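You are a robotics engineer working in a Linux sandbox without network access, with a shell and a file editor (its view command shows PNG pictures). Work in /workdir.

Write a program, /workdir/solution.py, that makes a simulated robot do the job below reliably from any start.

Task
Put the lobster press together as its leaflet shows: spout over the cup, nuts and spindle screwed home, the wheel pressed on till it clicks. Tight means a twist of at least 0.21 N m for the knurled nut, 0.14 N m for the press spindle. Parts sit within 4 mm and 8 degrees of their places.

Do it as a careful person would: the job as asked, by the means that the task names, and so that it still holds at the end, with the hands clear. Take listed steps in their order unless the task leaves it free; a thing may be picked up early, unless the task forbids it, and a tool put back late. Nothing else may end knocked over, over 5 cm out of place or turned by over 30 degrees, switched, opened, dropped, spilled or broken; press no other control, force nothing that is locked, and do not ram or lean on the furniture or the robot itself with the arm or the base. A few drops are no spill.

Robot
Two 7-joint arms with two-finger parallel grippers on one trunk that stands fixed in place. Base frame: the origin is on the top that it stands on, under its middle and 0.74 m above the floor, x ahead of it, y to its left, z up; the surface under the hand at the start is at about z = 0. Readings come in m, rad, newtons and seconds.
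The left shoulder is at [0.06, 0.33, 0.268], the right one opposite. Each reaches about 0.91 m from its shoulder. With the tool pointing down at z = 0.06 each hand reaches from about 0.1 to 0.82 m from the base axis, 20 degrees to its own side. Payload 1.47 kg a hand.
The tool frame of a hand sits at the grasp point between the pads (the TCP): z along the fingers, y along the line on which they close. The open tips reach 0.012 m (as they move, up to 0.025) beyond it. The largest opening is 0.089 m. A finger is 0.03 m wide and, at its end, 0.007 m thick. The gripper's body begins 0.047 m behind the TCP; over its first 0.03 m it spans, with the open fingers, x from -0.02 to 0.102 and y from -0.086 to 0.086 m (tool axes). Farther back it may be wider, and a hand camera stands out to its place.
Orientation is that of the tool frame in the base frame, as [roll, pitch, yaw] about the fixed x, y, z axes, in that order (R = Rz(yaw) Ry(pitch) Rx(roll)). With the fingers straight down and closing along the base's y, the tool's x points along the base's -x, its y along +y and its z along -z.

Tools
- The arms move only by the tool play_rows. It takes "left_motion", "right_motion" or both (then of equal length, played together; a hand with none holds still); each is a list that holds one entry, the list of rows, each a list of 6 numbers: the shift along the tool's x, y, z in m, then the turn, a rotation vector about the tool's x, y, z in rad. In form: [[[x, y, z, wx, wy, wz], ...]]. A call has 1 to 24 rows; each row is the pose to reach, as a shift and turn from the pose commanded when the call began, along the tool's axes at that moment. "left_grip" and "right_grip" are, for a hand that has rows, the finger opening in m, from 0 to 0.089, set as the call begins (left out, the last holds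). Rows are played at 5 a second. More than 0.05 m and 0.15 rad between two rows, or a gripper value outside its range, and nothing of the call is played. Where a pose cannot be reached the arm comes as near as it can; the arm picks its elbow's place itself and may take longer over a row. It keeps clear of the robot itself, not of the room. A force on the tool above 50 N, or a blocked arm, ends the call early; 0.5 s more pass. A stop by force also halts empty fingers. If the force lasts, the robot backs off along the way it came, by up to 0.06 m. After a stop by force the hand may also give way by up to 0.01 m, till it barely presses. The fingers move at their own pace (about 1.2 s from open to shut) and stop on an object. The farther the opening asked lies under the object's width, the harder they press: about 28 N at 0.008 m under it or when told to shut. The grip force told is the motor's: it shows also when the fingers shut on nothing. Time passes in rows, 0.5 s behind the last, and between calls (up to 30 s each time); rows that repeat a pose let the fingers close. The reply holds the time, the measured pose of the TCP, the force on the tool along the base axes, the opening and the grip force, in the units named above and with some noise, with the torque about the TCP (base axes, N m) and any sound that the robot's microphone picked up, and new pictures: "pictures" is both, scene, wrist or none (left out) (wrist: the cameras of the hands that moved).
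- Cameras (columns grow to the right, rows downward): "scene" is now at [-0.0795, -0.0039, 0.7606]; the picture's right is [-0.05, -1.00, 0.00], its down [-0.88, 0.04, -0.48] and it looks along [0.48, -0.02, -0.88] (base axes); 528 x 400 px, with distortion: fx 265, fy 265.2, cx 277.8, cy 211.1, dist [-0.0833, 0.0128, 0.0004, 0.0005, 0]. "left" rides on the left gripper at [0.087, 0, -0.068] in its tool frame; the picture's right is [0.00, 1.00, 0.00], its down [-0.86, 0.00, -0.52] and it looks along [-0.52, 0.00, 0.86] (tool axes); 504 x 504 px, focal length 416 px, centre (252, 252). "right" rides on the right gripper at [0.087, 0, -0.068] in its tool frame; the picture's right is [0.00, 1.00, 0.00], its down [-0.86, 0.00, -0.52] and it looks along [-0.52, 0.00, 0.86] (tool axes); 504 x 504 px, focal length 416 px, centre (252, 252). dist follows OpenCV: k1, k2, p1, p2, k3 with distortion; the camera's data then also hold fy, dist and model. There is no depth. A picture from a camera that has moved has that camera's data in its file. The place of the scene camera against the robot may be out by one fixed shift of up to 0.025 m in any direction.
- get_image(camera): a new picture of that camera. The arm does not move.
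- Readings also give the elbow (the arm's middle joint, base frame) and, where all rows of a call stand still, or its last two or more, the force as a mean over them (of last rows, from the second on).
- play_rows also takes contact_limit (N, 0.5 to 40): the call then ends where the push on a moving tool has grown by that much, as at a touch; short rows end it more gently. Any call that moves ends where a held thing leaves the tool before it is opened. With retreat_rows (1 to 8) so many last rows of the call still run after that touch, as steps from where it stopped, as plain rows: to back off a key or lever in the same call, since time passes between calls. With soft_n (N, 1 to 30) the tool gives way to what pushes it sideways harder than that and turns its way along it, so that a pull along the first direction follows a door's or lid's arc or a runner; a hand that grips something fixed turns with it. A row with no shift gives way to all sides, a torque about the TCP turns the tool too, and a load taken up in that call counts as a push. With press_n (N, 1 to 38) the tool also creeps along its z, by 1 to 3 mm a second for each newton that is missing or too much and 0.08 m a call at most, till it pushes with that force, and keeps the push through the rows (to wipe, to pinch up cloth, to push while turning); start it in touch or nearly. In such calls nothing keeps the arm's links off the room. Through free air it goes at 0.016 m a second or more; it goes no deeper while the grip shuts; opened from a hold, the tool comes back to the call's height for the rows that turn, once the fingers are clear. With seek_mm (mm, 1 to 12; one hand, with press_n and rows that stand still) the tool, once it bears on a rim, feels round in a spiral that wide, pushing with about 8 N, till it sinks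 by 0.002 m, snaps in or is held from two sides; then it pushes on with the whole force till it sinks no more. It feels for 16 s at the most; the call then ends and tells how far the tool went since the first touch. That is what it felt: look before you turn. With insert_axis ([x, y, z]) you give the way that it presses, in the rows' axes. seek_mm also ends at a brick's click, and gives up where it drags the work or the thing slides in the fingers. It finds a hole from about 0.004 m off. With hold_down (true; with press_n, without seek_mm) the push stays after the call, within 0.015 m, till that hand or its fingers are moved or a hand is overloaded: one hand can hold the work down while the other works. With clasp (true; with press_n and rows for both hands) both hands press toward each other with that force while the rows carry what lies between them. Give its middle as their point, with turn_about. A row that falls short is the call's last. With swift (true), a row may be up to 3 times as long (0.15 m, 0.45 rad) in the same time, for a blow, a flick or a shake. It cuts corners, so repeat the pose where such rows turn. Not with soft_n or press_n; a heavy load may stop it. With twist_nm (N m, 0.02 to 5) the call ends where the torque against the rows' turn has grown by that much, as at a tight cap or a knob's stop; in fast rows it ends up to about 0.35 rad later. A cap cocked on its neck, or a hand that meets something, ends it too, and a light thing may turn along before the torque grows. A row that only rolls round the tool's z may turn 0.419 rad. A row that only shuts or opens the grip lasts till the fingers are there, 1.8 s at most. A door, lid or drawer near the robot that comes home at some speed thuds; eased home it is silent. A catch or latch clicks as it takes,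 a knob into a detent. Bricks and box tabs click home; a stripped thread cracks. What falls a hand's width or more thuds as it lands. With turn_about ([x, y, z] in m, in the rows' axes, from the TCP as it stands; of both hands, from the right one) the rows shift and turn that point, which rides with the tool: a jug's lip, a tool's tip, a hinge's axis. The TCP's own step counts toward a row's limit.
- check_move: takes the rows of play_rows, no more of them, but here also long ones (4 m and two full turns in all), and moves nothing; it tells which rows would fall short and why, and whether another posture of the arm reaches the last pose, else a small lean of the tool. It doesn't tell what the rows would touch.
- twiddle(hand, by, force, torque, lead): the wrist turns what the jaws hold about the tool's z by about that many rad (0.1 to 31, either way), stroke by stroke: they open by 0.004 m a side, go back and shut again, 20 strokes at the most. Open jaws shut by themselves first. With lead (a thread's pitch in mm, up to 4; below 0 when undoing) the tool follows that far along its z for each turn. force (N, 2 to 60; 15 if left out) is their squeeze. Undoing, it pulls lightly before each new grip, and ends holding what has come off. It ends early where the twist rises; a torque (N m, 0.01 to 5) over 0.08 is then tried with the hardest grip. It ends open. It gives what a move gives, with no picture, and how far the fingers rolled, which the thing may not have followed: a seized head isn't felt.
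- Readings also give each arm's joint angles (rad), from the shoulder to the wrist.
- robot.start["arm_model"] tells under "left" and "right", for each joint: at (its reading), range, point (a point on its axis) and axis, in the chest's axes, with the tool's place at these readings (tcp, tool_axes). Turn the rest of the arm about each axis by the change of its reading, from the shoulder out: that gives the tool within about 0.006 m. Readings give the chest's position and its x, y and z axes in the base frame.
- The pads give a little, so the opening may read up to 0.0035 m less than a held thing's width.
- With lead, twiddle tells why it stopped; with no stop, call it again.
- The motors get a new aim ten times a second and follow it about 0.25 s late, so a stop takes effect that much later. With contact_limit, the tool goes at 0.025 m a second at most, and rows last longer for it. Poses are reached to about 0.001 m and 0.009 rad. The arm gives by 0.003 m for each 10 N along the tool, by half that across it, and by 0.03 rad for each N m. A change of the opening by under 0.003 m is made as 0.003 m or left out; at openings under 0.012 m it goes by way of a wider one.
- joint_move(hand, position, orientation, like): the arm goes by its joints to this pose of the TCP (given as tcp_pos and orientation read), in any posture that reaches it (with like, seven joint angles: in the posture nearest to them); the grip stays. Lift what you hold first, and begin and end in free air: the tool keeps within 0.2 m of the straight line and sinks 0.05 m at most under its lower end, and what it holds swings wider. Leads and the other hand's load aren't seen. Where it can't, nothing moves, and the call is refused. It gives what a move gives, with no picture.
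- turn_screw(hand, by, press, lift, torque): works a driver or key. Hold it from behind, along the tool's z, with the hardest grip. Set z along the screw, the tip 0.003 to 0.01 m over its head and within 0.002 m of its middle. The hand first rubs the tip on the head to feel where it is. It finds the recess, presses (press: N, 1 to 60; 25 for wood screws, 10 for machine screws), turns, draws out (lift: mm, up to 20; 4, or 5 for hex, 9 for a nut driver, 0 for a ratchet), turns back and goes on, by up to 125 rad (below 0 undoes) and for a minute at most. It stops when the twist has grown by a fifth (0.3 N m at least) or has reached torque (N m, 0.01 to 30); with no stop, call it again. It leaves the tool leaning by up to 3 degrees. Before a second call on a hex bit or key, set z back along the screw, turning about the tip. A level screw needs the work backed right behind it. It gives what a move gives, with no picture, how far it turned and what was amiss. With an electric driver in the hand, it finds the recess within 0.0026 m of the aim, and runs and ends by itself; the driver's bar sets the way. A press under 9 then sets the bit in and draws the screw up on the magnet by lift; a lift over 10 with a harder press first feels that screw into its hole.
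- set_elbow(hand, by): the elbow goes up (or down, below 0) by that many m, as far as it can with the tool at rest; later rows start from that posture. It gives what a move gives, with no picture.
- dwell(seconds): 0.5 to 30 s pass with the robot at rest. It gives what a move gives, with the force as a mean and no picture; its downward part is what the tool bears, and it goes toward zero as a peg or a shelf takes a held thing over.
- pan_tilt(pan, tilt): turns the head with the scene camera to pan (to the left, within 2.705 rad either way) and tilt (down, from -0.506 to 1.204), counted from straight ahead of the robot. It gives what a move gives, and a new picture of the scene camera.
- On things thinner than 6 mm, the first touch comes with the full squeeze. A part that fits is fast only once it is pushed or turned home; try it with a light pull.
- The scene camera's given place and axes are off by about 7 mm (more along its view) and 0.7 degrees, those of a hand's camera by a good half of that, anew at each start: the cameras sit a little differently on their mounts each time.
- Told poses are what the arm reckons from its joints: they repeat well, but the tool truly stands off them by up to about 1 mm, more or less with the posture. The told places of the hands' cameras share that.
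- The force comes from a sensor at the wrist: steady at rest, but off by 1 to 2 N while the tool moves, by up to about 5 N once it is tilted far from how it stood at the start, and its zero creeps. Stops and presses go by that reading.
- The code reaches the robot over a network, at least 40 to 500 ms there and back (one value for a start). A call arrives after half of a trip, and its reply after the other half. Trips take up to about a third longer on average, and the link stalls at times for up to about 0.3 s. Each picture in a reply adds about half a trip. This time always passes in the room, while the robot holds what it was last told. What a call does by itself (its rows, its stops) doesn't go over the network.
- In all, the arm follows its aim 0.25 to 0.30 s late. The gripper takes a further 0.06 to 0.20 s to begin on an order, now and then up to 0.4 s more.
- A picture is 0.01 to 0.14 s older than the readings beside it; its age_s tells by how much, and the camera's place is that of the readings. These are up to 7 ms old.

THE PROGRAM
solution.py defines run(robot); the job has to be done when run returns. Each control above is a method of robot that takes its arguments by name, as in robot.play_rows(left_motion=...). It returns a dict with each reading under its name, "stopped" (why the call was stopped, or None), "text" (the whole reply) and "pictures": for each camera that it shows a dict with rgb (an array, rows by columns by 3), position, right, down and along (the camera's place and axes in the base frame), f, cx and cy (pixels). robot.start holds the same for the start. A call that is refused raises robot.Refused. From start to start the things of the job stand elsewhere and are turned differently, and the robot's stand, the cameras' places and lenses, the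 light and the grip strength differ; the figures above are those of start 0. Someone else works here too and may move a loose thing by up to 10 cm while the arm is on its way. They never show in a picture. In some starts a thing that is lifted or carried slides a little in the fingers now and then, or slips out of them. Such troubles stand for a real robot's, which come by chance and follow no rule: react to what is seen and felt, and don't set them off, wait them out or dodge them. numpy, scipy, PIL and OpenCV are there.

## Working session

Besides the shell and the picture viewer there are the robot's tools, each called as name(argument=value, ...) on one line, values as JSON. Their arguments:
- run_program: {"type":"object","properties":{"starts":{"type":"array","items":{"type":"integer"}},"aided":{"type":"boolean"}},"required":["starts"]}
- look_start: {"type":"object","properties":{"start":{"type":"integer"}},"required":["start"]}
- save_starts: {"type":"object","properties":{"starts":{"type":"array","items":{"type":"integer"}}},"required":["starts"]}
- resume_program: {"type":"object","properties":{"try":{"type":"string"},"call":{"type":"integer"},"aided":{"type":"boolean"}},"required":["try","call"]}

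Start 0 reads:
clock: 0.0
left_tcp_pos: [0.4196, 0.1959, 0.3181]
left_orientation: [-3.142, 0.0, -3.14]
left_contact_force: [0.0, 0.0, 0.0]
left_torque: [0.0, 0.0, 0.0]
left_finger_gap: 0.0888
left_grip_force: 0.0
left_joint angles: [1.381, -0.515, -0.805, 2.094, -0.367, 1.431, -2.442]
left_elbow: [0.0758, 0.4479, 0.5412]
right_tcp_pos: [0.3754, -0.1101, 0.3225]
right_orientation: [-3.142, 0.0, 3.142]
right_contact_force: [0.0, 0.0, 0.0]
right_torque: [0.0, 0.0, 0.0]
right_finger_gap: 0.0888
right_grip_force: 0.0
right_joint angles: [0.942, -0.335, -0.281, 2.093, -0.093, 1.372, -2.447]
right_elbow: [0.0431, -0.3781, 0.561]
chest position: [-0.0001, 0.0, 0.2681]
chest axes: [[1.0, -0.0002, 0.0], [0.0002, 1.0, 0.0], [0.0, 0.0, 1.0]]
head pan, tilt: [-0.049, 1.075]
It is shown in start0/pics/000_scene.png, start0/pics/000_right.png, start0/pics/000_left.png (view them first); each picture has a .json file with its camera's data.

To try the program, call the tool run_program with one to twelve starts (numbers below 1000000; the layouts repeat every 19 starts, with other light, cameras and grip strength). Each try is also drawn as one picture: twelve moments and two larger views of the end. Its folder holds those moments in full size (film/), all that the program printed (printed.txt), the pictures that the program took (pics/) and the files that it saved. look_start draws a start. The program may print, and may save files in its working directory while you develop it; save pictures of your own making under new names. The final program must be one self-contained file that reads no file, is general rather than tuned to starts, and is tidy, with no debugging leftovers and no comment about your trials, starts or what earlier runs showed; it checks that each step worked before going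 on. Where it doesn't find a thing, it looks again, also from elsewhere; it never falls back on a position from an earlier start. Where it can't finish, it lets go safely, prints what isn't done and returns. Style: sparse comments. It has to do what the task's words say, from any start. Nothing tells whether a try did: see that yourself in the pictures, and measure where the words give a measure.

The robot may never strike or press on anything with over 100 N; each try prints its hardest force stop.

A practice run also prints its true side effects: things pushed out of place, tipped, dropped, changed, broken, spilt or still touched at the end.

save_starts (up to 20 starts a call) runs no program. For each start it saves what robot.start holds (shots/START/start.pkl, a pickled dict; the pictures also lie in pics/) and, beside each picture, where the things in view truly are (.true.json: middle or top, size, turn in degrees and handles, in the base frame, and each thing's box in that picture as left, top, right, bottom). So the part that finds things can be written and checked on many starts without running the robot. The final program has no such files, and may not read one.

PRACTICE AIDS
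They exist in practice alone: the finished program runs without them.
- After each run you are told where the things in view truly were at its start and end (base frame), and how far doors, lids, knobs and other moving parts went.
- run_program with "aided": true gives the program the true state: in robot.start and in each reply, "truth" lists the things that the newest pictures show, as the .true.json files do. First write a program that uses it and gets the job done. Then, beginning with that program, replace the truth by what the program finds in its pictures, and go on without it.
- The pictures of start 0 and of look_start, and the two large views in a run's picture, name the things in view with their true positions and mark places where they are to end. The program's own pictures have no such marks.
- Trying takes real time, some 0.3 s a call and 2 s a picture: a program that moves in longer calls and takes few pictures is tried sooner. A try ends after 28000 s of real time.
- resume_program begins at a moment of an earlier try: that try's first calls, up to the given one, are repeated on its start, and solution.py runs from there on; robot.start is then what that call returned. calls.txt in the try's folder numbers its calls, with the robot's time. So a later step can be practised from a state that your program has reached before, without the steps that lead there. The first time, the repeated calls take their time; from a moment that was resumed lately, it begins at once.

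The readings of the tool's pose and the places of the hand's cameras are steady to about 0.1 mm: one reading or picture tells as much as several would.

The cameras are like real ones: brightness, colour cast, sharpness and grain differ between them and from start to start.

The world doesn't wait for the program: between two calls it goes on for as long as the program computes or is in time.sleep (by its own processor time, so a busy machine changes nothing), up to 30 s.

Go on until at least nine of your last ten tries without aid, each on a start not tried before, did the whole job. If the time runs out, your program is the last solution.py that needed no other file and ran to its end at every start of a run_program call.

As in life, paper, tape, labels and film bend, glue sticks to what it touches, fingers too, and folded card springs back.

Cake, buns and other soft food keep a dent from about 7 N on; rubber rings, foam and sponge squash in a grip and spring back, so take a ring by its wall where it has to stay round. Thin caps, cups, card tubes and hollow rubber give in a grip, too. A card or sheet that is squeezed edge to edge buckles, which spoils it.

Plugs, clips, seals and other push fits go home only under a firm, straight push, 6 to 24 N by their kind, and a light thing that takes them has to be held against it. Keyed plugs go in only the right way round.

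```bash
cd /workdir; ls -laR . | head -50; cat start0/pics/*.json; nproc; free -g
```

```text
.:
total 16
drwxr-xr-x  4 agent agent 4096 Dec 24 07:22 .
drwxr-xr-x 22 root  root  4096 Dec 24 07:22 ..
drwxr-xr-x  2 agent agent 4096 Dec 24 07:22 pics
drwxr-xr-x  3 agent agent 4096 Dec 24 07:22 start0

./pics:
total 8
drwxr-xr-x 2 agent agent 4096 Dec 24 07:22 .
drwxr-xr-x 4 agent agent 4096 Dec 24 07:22 ..

./start0:
total 12
drwxr-xr-x 3 agent agent 4096 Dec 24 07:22 .
drwxr-xr-x 4 agent agent 4096 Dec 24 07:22 ..
drwxr-xr-x 2 agent agent 4096 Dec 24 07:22 pics

./start0/pics:
total 992
drwxr-xr-x 2 agent agent   4096 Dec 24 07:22 .
drwxr-xr-x 3 agent agent   4096 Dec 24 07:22 ..
-rw-r--r-- 1 agent agent    195 Jan  1  1970 000_left.json
-rw-r--r-- 1 agent agent 351013 Jan  1  1970 000_left.png
-rw-r--r-- 1 agent agent    196 Jan  1  1970 000_right.json
-rw-r--r-- 1 agent agent 292505 Jan  1  1970 000_right.png
-rw-r--r-- 1 agent agent    279 Jan  1  1970 000_scene.json
-rw-r--r-- 1 agent agent 344514 Jan  1  1970 000_scene.png
{"position": [0.3333, 0.1954, 0.3861], "right": [-0.0032, 1.0, 0.0009], "down": [0.8548, 0.0022, 0.5189], "along": [0.5189, 0.0024, -0.8548], "f": 415.5, "cx": 252.0, "cy": 252.0, "age_s": 0.066}{"position": [0.2894, -0.1097, 0.3903], "right": [-0.0027, 1.0, 0.0016], "down": [0.8551, 0.0015, 0.5185], "along": [0.5185, 0.0028, -0.8551], "f": 415.5, "cx": 252.0, "cy": 252.0, "age_s": 0.064}{"position": [-0.0795, -0.0039, 0.7606], "right": [-0.0485, -0.9988, 0.0], "down": [-0.8783, 0.0426, -0.4762], "along": [0.4757, -0.0231, -0.8793], "f": 265.0, "cx": 277.8, "cy": 211.1, "fy": 265.2, "dist": [-0.0833, 0.0128, 0.0004, 0.0005, 0], "model": "radial", "age_s": 0.069}2
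               total        used        free      shared  buff/cache   available
Mem:               3           0           3           0           0           3
Swap:              0           0           0
```

View /workdir/start0/pics/000_scene.png

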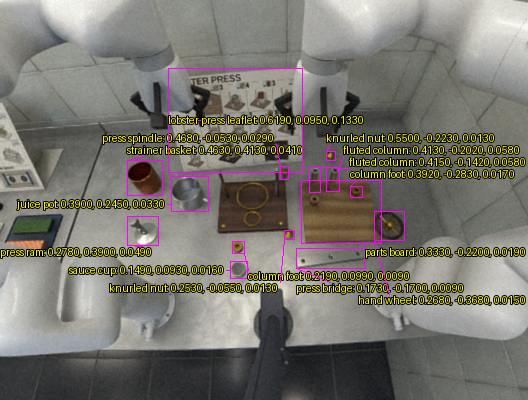

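View /workdir/start0/pics/000_right.png

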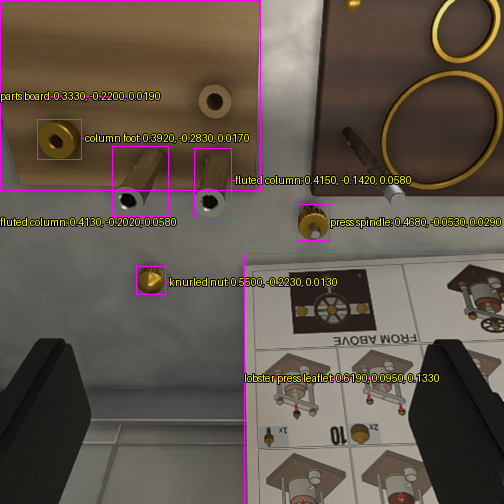

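View /workdir/start0/pics/000_left.png

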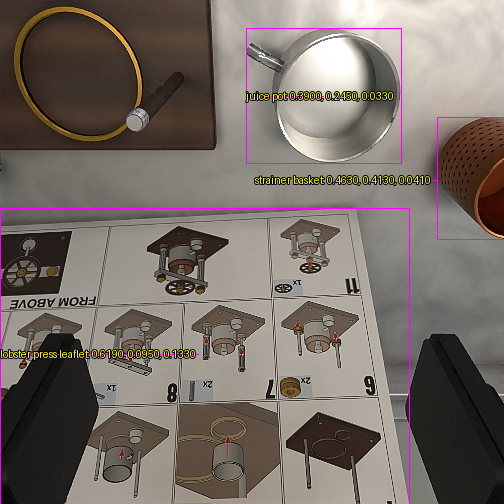

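save_starts(starts=[0,1,2,3,4,5,6,7,8,9,10,11,12,13,14,15,16,17,18])

```text
shots/0: start.pkl, pics/000_scene.true.json, pics/000_right.true.json, pics/000_left.true.json
shots/1: start.pkl, pics/000_scene.true.json, pics/000_right.true.json, pics/000_left.true.json
shots/2: start.pkl, pics/000_scene.true.json, pics/000_right.true.json, pics/000_left.true.json
shots/3: start.pkl, pics/000_scene.true.json, pics/000_right.true.json, pics/000_left.true.json
shots/4: start.pkl, pics/000_scene.true.json, pics/000_right.true.json, pics/000_left.true.json
shots/5: start.pkl, pics/000_scene.true.json, pics/000_right.true.json, pics/000_left.true.json
shots/6: start.pkl, pics/000_scene.true.json, pics/000_right.true.json, pics/000_left.true.json
shots/7: start.pkl, pics/000_scene.true.json, pics/000_right.true.json, pics/000_left.true.json
shots/8: start.pkl, pics/000_scene.true.json, pics/000_right.true.json, pics/000_left.true.json
shots/9: start.pkl, pics/000_scene.true.json, pics/000_right.true.json, pics/000_left.true.json
shots/10: start.pkl, pics/000_scene.true.json, pics/000_right.true.json, pics/000_left.true.json
shots/11: start.pkl, pics/000_scene.true.json, pics/000_right.true.json, pics/000_left.true.json
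shots/12: start.pkl, pics/000_scene.true.json, pics/000_right.true.json, pics/000_left.true.json
shots/13: start.pkl, pics/000_scene.true.json, pics/000_right.true.json, pics/000_left.true.json
shots/14: start.pkl, pics/000_scene.true.json, pics/000_right.true.json, pics/000_left.true.json
shots/15: start.pkl, pics/000_scene.true.json, pics/000_right.true.json, pics/000_left.true.json
shots/16: start.pkl, pics/000_scene.true.json, pics/000_right.true.json, pics/000_left.true.json
shots/17: start.pkl, pics/000_scene.true.json, pics/000_right.true.json, pics/000_left.true.json
shots/18: start.pkl, pics/000_scene.true.json, pics/000_right.true.json, pics/000_left.true.json
```

```bash
cd /workdir; ls shots/0 shots/0/pics; cat shots/0/pics/000_scene.true.json; echo; python3 -c "
import pickle
s=pickle.load(open('shots/0/start.pkl','rb'))
for k,v in s.items():
    if k=='pictures':
        for c,p in v.items(): print(c,{a:(b if a!='rgb' else b.shape) for a,b in p.items()})
    else: print(k,repr(v))
"; python3 -V; pip list 2>/dev/null
```

```text
shots/0:
pics
start.pkl

shots/0/pics:
000_left.json
000_left.png
000_left.true.json
000_right.json
000_right.png
000_right.true.json
000_scene.json
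000_scene.png
000_scene.true.json
{"time_s": 0.0, "things": [{"name": "juice pot", "centre": [0.39, 0.245, 0.033], "size": [0.092, 0.122, 0.066], "yaw": -28.0, "tilt": 0, "foot_top_z": [0.0, 0.066], "box": [171, 176, 208, 211]}, {"name": "strainer basket", "centre": [0.463, 0.413, 0.041], "size": [0.082, 0.082, 0.082], "yaw": -158.0, "tilt": 0, "foot_top_z": [0.0, 0.082], "box": [127, 160, 162, 195]}, {"name": "press ram", "centre": [0.278, 0.39, 0.049], "size": [0.073, 0.073, 0.098], "yaw": -132.0, "tilt": 0, "foot_top_z": [0.0, 0.098], "box": [127, 216, 158, 245]}, {"name": "sauce cup", "centre": [0.149, 0.093, 0.016], "size": [0.042, 0.042, 0.031], "yaw": 6.0, "tilt": 0, "foot_top_z": [0.0, 0.031], "box": [230, 261, 247, 278]}, {"name": "column foot", "centre": [0.392, -0.283, 0.017], "size": [0.032, 0.032, 0.018], "yaw": -138.0, "tilt": 0, "foot_top_z": [0.008, 0.026], "box": [350, 186, 362, 197]}, {"name": "fluted column", "centre": [0.415, -0.142, 0.058], "size": [0.022, 0.022, 0.1], "yaw": -91.0, "tilt": 0, "foot_top_z": [0.008, 0.108], "box": [309, 167, 320, 192]}, {"name": "column foot", "centre": [0.219, 0.099, 0.009], "size": [0.032, 0.032, 0.018], "yaw": 83.0, "tilt": 0, "foot_top_z": [0.0, 0.018], "box": [232, 241, 244, 253]}, {"name": "fluted column", "centre": [0.413, -0.202, 0.058], "size": [0.022, 0.022, 0.1], "yaw": -91.0, "tilt": 0, "foot_top_z": [0.008, 0.108], "box": [326, 167, 339, 191]}, {"name": "press bridge", "centre": [0.173, -0.17, 0.009], "size": [0.196, 0.03, 0.018], "yaw": -85.0, "tilt": 0, "foot_top_z": [0.0, 0.018], "box": [296, 248, 365, 268]}, {"name": "knurled nut", "centre": [0.253, -0.055, 0.013], "size": [0.029, 0.029, 0.025], "yaw": 127.0, "tilt": 0, "foot_top_z": [0.0, 0.025], "box": [284, 230, 294, 239]}, {"name": "knurled nut",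 "centre": [0.55, -0.223, 0.013], "size": [0.029, 0.029, 0.025], "yaw": 85.0, "tilt": 0, "foot_top_z": [0.0, 0.025], "box": [326, 151, 335, 160]}, {"name": "press spindle", "centre": [0.468, -0.053, 0.029], "size": [0.028, 0.028, 0.058], "yaw": -169.0, "tilt": 0, "foot_top_z": [0.0, 0.058], "box": [280, 166, 288, 179]}, {"name": "hand wheel", "centre": [0.268, -0.368, 0.015], "size": [0.103, 0.103, 0.027], "yaw": -25.0, "tilt": 6, "foot_top_z": [-0.006, 0.035], "box": [374, 211, 404, 240]}, {"name": "lobster press leaflet", "centre": [0.619, 0.095, 0.133], "size": [0.42, 0.193, 0.265], "yaw": -87.0, "tilt": 0, "foot_top_z": [0.0, 0.265], "box": [168, 68, 302, 172]}, {"name": "parts board", "centre": [0.333, -0.22, 0.019], "size": [0.23, 0.22, 0.038], "yaw": -91.0, "tilt": 0, "foot_top_z": [0.0, 0.038], "box": [301, 180, 381, 243]}]}
stopped None
text 'clock: 0.0\nleft_tcp_pos: [0.4196, 0.1959, 0.3181]\nleft_orientation: [-3.142, 0.0, -3.14]\nleft_contact_force: [0.0, 0.0, 0.0]\nleft_torque: [0.0, 0.0, 0.0]\nleft_finger_gap: 0.0888\nleft_grip_force: 0.0\nleft_joint angles: [1.381, -0.515, -0.805, 2.094, -0.367, 1.431, -2.442]\nleft_elbow: [0.0758, 0.4479, 0.5412]\nright_tcp_pos: [0.3754, -0.1101, 0.3225]\nright_orientation: [-3.142, 0.0, 3.142]\nright_contact_force: [0.0, 0.0, 0.0]\nright_torque: [0.0, 0.0, 0.0]\nright_finger_gap: 0.0888\nright_grip_force: 0.0\nright_joint angles: [0.942, -0.335, -0.281, 2.093, -0.093, 1.372, -2.447]\nright_elbow: [0.0431, -0.3781, 0.561]\nchest position: [-0.0001, 0.0, 0.2681]\nchest axes: [[1.0, -0.0002, 0.0], [0.0002, 1.0, 0.0], [0.0, 0.0, 1.0]]\nhead pan, tilt: [-0.049, 1.075]'
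clock 0.0
left_tcp_pos [0.4196, 0.1959, 0.3181]
left_orientation [-3.142, 0.0, -3.14]
left_contact_force [0.0, 0.0, 0.0]
left_torque [0.0, 0.0, 0.0]
left_finger_gap 0.0888
left_grip_force 0.0
left_joint angles [1.381, -0.515, -0.805, 2.094, -0.367, 1.431, -2.442]
left_elbow [0.0758, 0.4479, 0.5412]
right_tcp_pos [0.3754, -0.1101, 0.3225]
right_orientation [-3.142, 0.0, 3.142]
right_contact_force [0.0, 0.0, 0.0]
right_torque [0.0, 0.0, 0.0]
right_finger_gap 0.0888
right_grip_force 0.0
right_joint angles [0.942, -0.335, -0.281, 2.093, -0.093, 1.372, -2.447]
right_elbow [0.0431, -0.3781, 0.561]
chest position [-0.0001, 0.0, 0.2681]
chest axes [[1.0, -0.0002, 0.0], [0.0002, 1.0, 0.0], [0.0, 0.0, 1.0]]
head pan, tilt [-0.049, 1.075]
scene {'position': array([-0.0795, -0.0039,  0.7606]), 'right': array([-0.0485, -0.9988,  0.    ]), 'down': array([-0.8783,  0.0426, -0.4762]), 'along': array([ 0.4757, -0.0231, -0.8793]), 'f': 265.0, 'cx': 277.8, 'cy': 211.1, 'fy': 265.2, 'dist': array([-0.0833,  0.0128,  0.0004,  0.0005,  0.    ]), 'model': 'radial', 'age_s': 0.069, 'rgb': (400, 528, 3)}
right {'position': array([ 0.2894, -0.1097,  0.3903]), 'right': array([-0.0027,  1.    ,  0.0016]), 'down': array([0.8551, 0.0015, 0.5185]), 'along': array([ 0.5185,  0.0028, -0.8551]), 'f': 415.5, 'cx': 252.0, 'cy': 252.0, 'age_s': 0.064, 'rgb': (504, 504, 3)}
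left {'position': array([0.3333, 0.1954, 0.3861]), 'right': array([-3.2e-03,  1.0e+00,  9.0e-04]), 'down': array([0.8548, 0.0022, 0.5189]), 'along': array([ 0.5189,  0.0024, -0.8548]), 'f': 415.5, 'cx': 252.0, 'cy': 252.0, 'age_s': 0.066, 'rgb': (504, 504, 3)}
arm_model {'left': {'at': [1.38003, -0.51574, -0.80495, 2.09422, -0.36722, 1.43117, -2.44224], 'range': [[-3.05433, 3.05433], [-2.02458, 2.05949], [-3.05433, 3.05433], [-0.05236, 3.15905], [-3.05433, 3.05433], [-1.65806, 3.10669], [-3.05433, 3.05433]], 'point': [[0.06, 0.33, 0.0], [0.06, 0.33, 0.0], [0.0326, 0.4719, 0.2549], [0.0758, 0.448, 0.2729], [0.3612, 0.2448, 0.297], [0.3612, 0.2448, 0.297], [0.4195, 0.196, 0.2]], 'axis': [[0.0, 0.0, -1.0], [0.9819, 0.1896, 0.0], [0.0935, -0.4842, -0.87], [0.5616, 0.7471, -0.3555], [-0.7588, 0.6364, 0.1388], [0.6426, 0.7662, 0.0], [-0.0003, 0.0003, 1.0]], 'slides': [False, False, False, False, False, False, False], 'tcp': [0.4195, 0.1959, 0.0502], 'tool_axes': [[-1.0, -0.0015, -0.0003], [-0.0015, 1.0, -0.0003], [0.0003, -0.0003, -1.0]]}, 'right': {'at': [0.94248, -0.33545, -0.2803, 2.09352, -0.09285, 1.37218, -2.44713], 'range': [[-3.05433, 3.05433], [-2.02458, 2.05949], [-3.05433, 3.05433], [-0.05236, 3.15905], [-3.05433, 3.05433], [-1.65806, 3.10669], [-3.05433, 3.05433]], 'point': [[0.06, -0.33, 0.0], [0.06, -0.33, 0.0], [0.0033, -0.408, 0.2767], [0.0431, -0.378, 0.2933], [0.3171, -0.1587, 0.3014], [0.3171, -0.1587, 0.3014], [0.3755, -0.1099, 0.2044]], 'axis': [[0.0, 0.0, 1.0], [-0.809, 0.5878, 0.0], [-0.1935, -0.2663, 0.9443], [-0.6239, 0.7762, 0.0911], [0.7526, 0.6282, -0.1972], [-0.6408, 0.7677, 0.0001], [0.0, 0.0001, -1.0]], 'slides': [False, False, False, False, False, False, False], 'tcp': [0.3755, -0.1099, 0.0546], 'tool_axes': [[-1.0, -0.001, 0.0], [-0.001, 1.0, 0.0001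], [0.0, 0.0001, -1.0]]}}
Python 3.13.15
```

```bash
cd /workdir; python3 -c "
import cv2, numpy, scipy, PIL; print(cv2.__version__, numpy.__version__, scipy.__version__, PIL.__version__)
import pkgutil; print([m.name for m in pkgutil.iter_modules() if 'site-packages' in str(m.module_finder)])
"; which gcc g++ clang
mkdir -p tmp
cat > tmp/sheet.py <<'E'
import pickle, cv2, numpy as np
for k,rng in enumerate([range(0,6),range(6,12),range(12,19)]):
    ims=[]
    for i in rng:
        s=pickle.load(open(f'shots/{i}/start.pkl','rb'))
        im=s['pictures']['scene']['rgb'][:,:,::-1].copy()
        im=cv2.resize(im[40:340,60:480],None,fx=1.5,fy=1.5,interpolation=cv2.INTER_CUBIC)
        cv2.putText(im,str(i),(5,20),0,0.7,(0,0,255),2)
        ims.append(im)
    while len(ims)%3: ims.append(np.zeros_like(ims[0]))
    cv2.imwrite(f'tmp/sheet{k}.png',np.vstack([np.hstack(ims[j:j+3]) for j in range(0,len(ims),3)]))
E
python3 tmp/sheet.py
```

```text
4.12.0 2.3.5 1.16.1 12.3.0
['OpenGL', 'PIL', 'absl', 'etils', 'fsspec', 'glfw', 'importlib_resources', 'mujoco', 'numpy', 'scipy', 'typing_extensions', 'zipp']which: no gcc in (/usr/local/sbin:/usr/local/bin:/usr/sbin:/usr/bin:/sbin:/bin)
which: no g++ in (/usr/local/sbin:/usr/local/bin:/usr/sbin:/usr/bin:/sbin:/bin)
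which: no clang in (/usr/local/sbin:/usr/local/bin:/usr/sbin:/usr/bin:/sbin:/bin)
```

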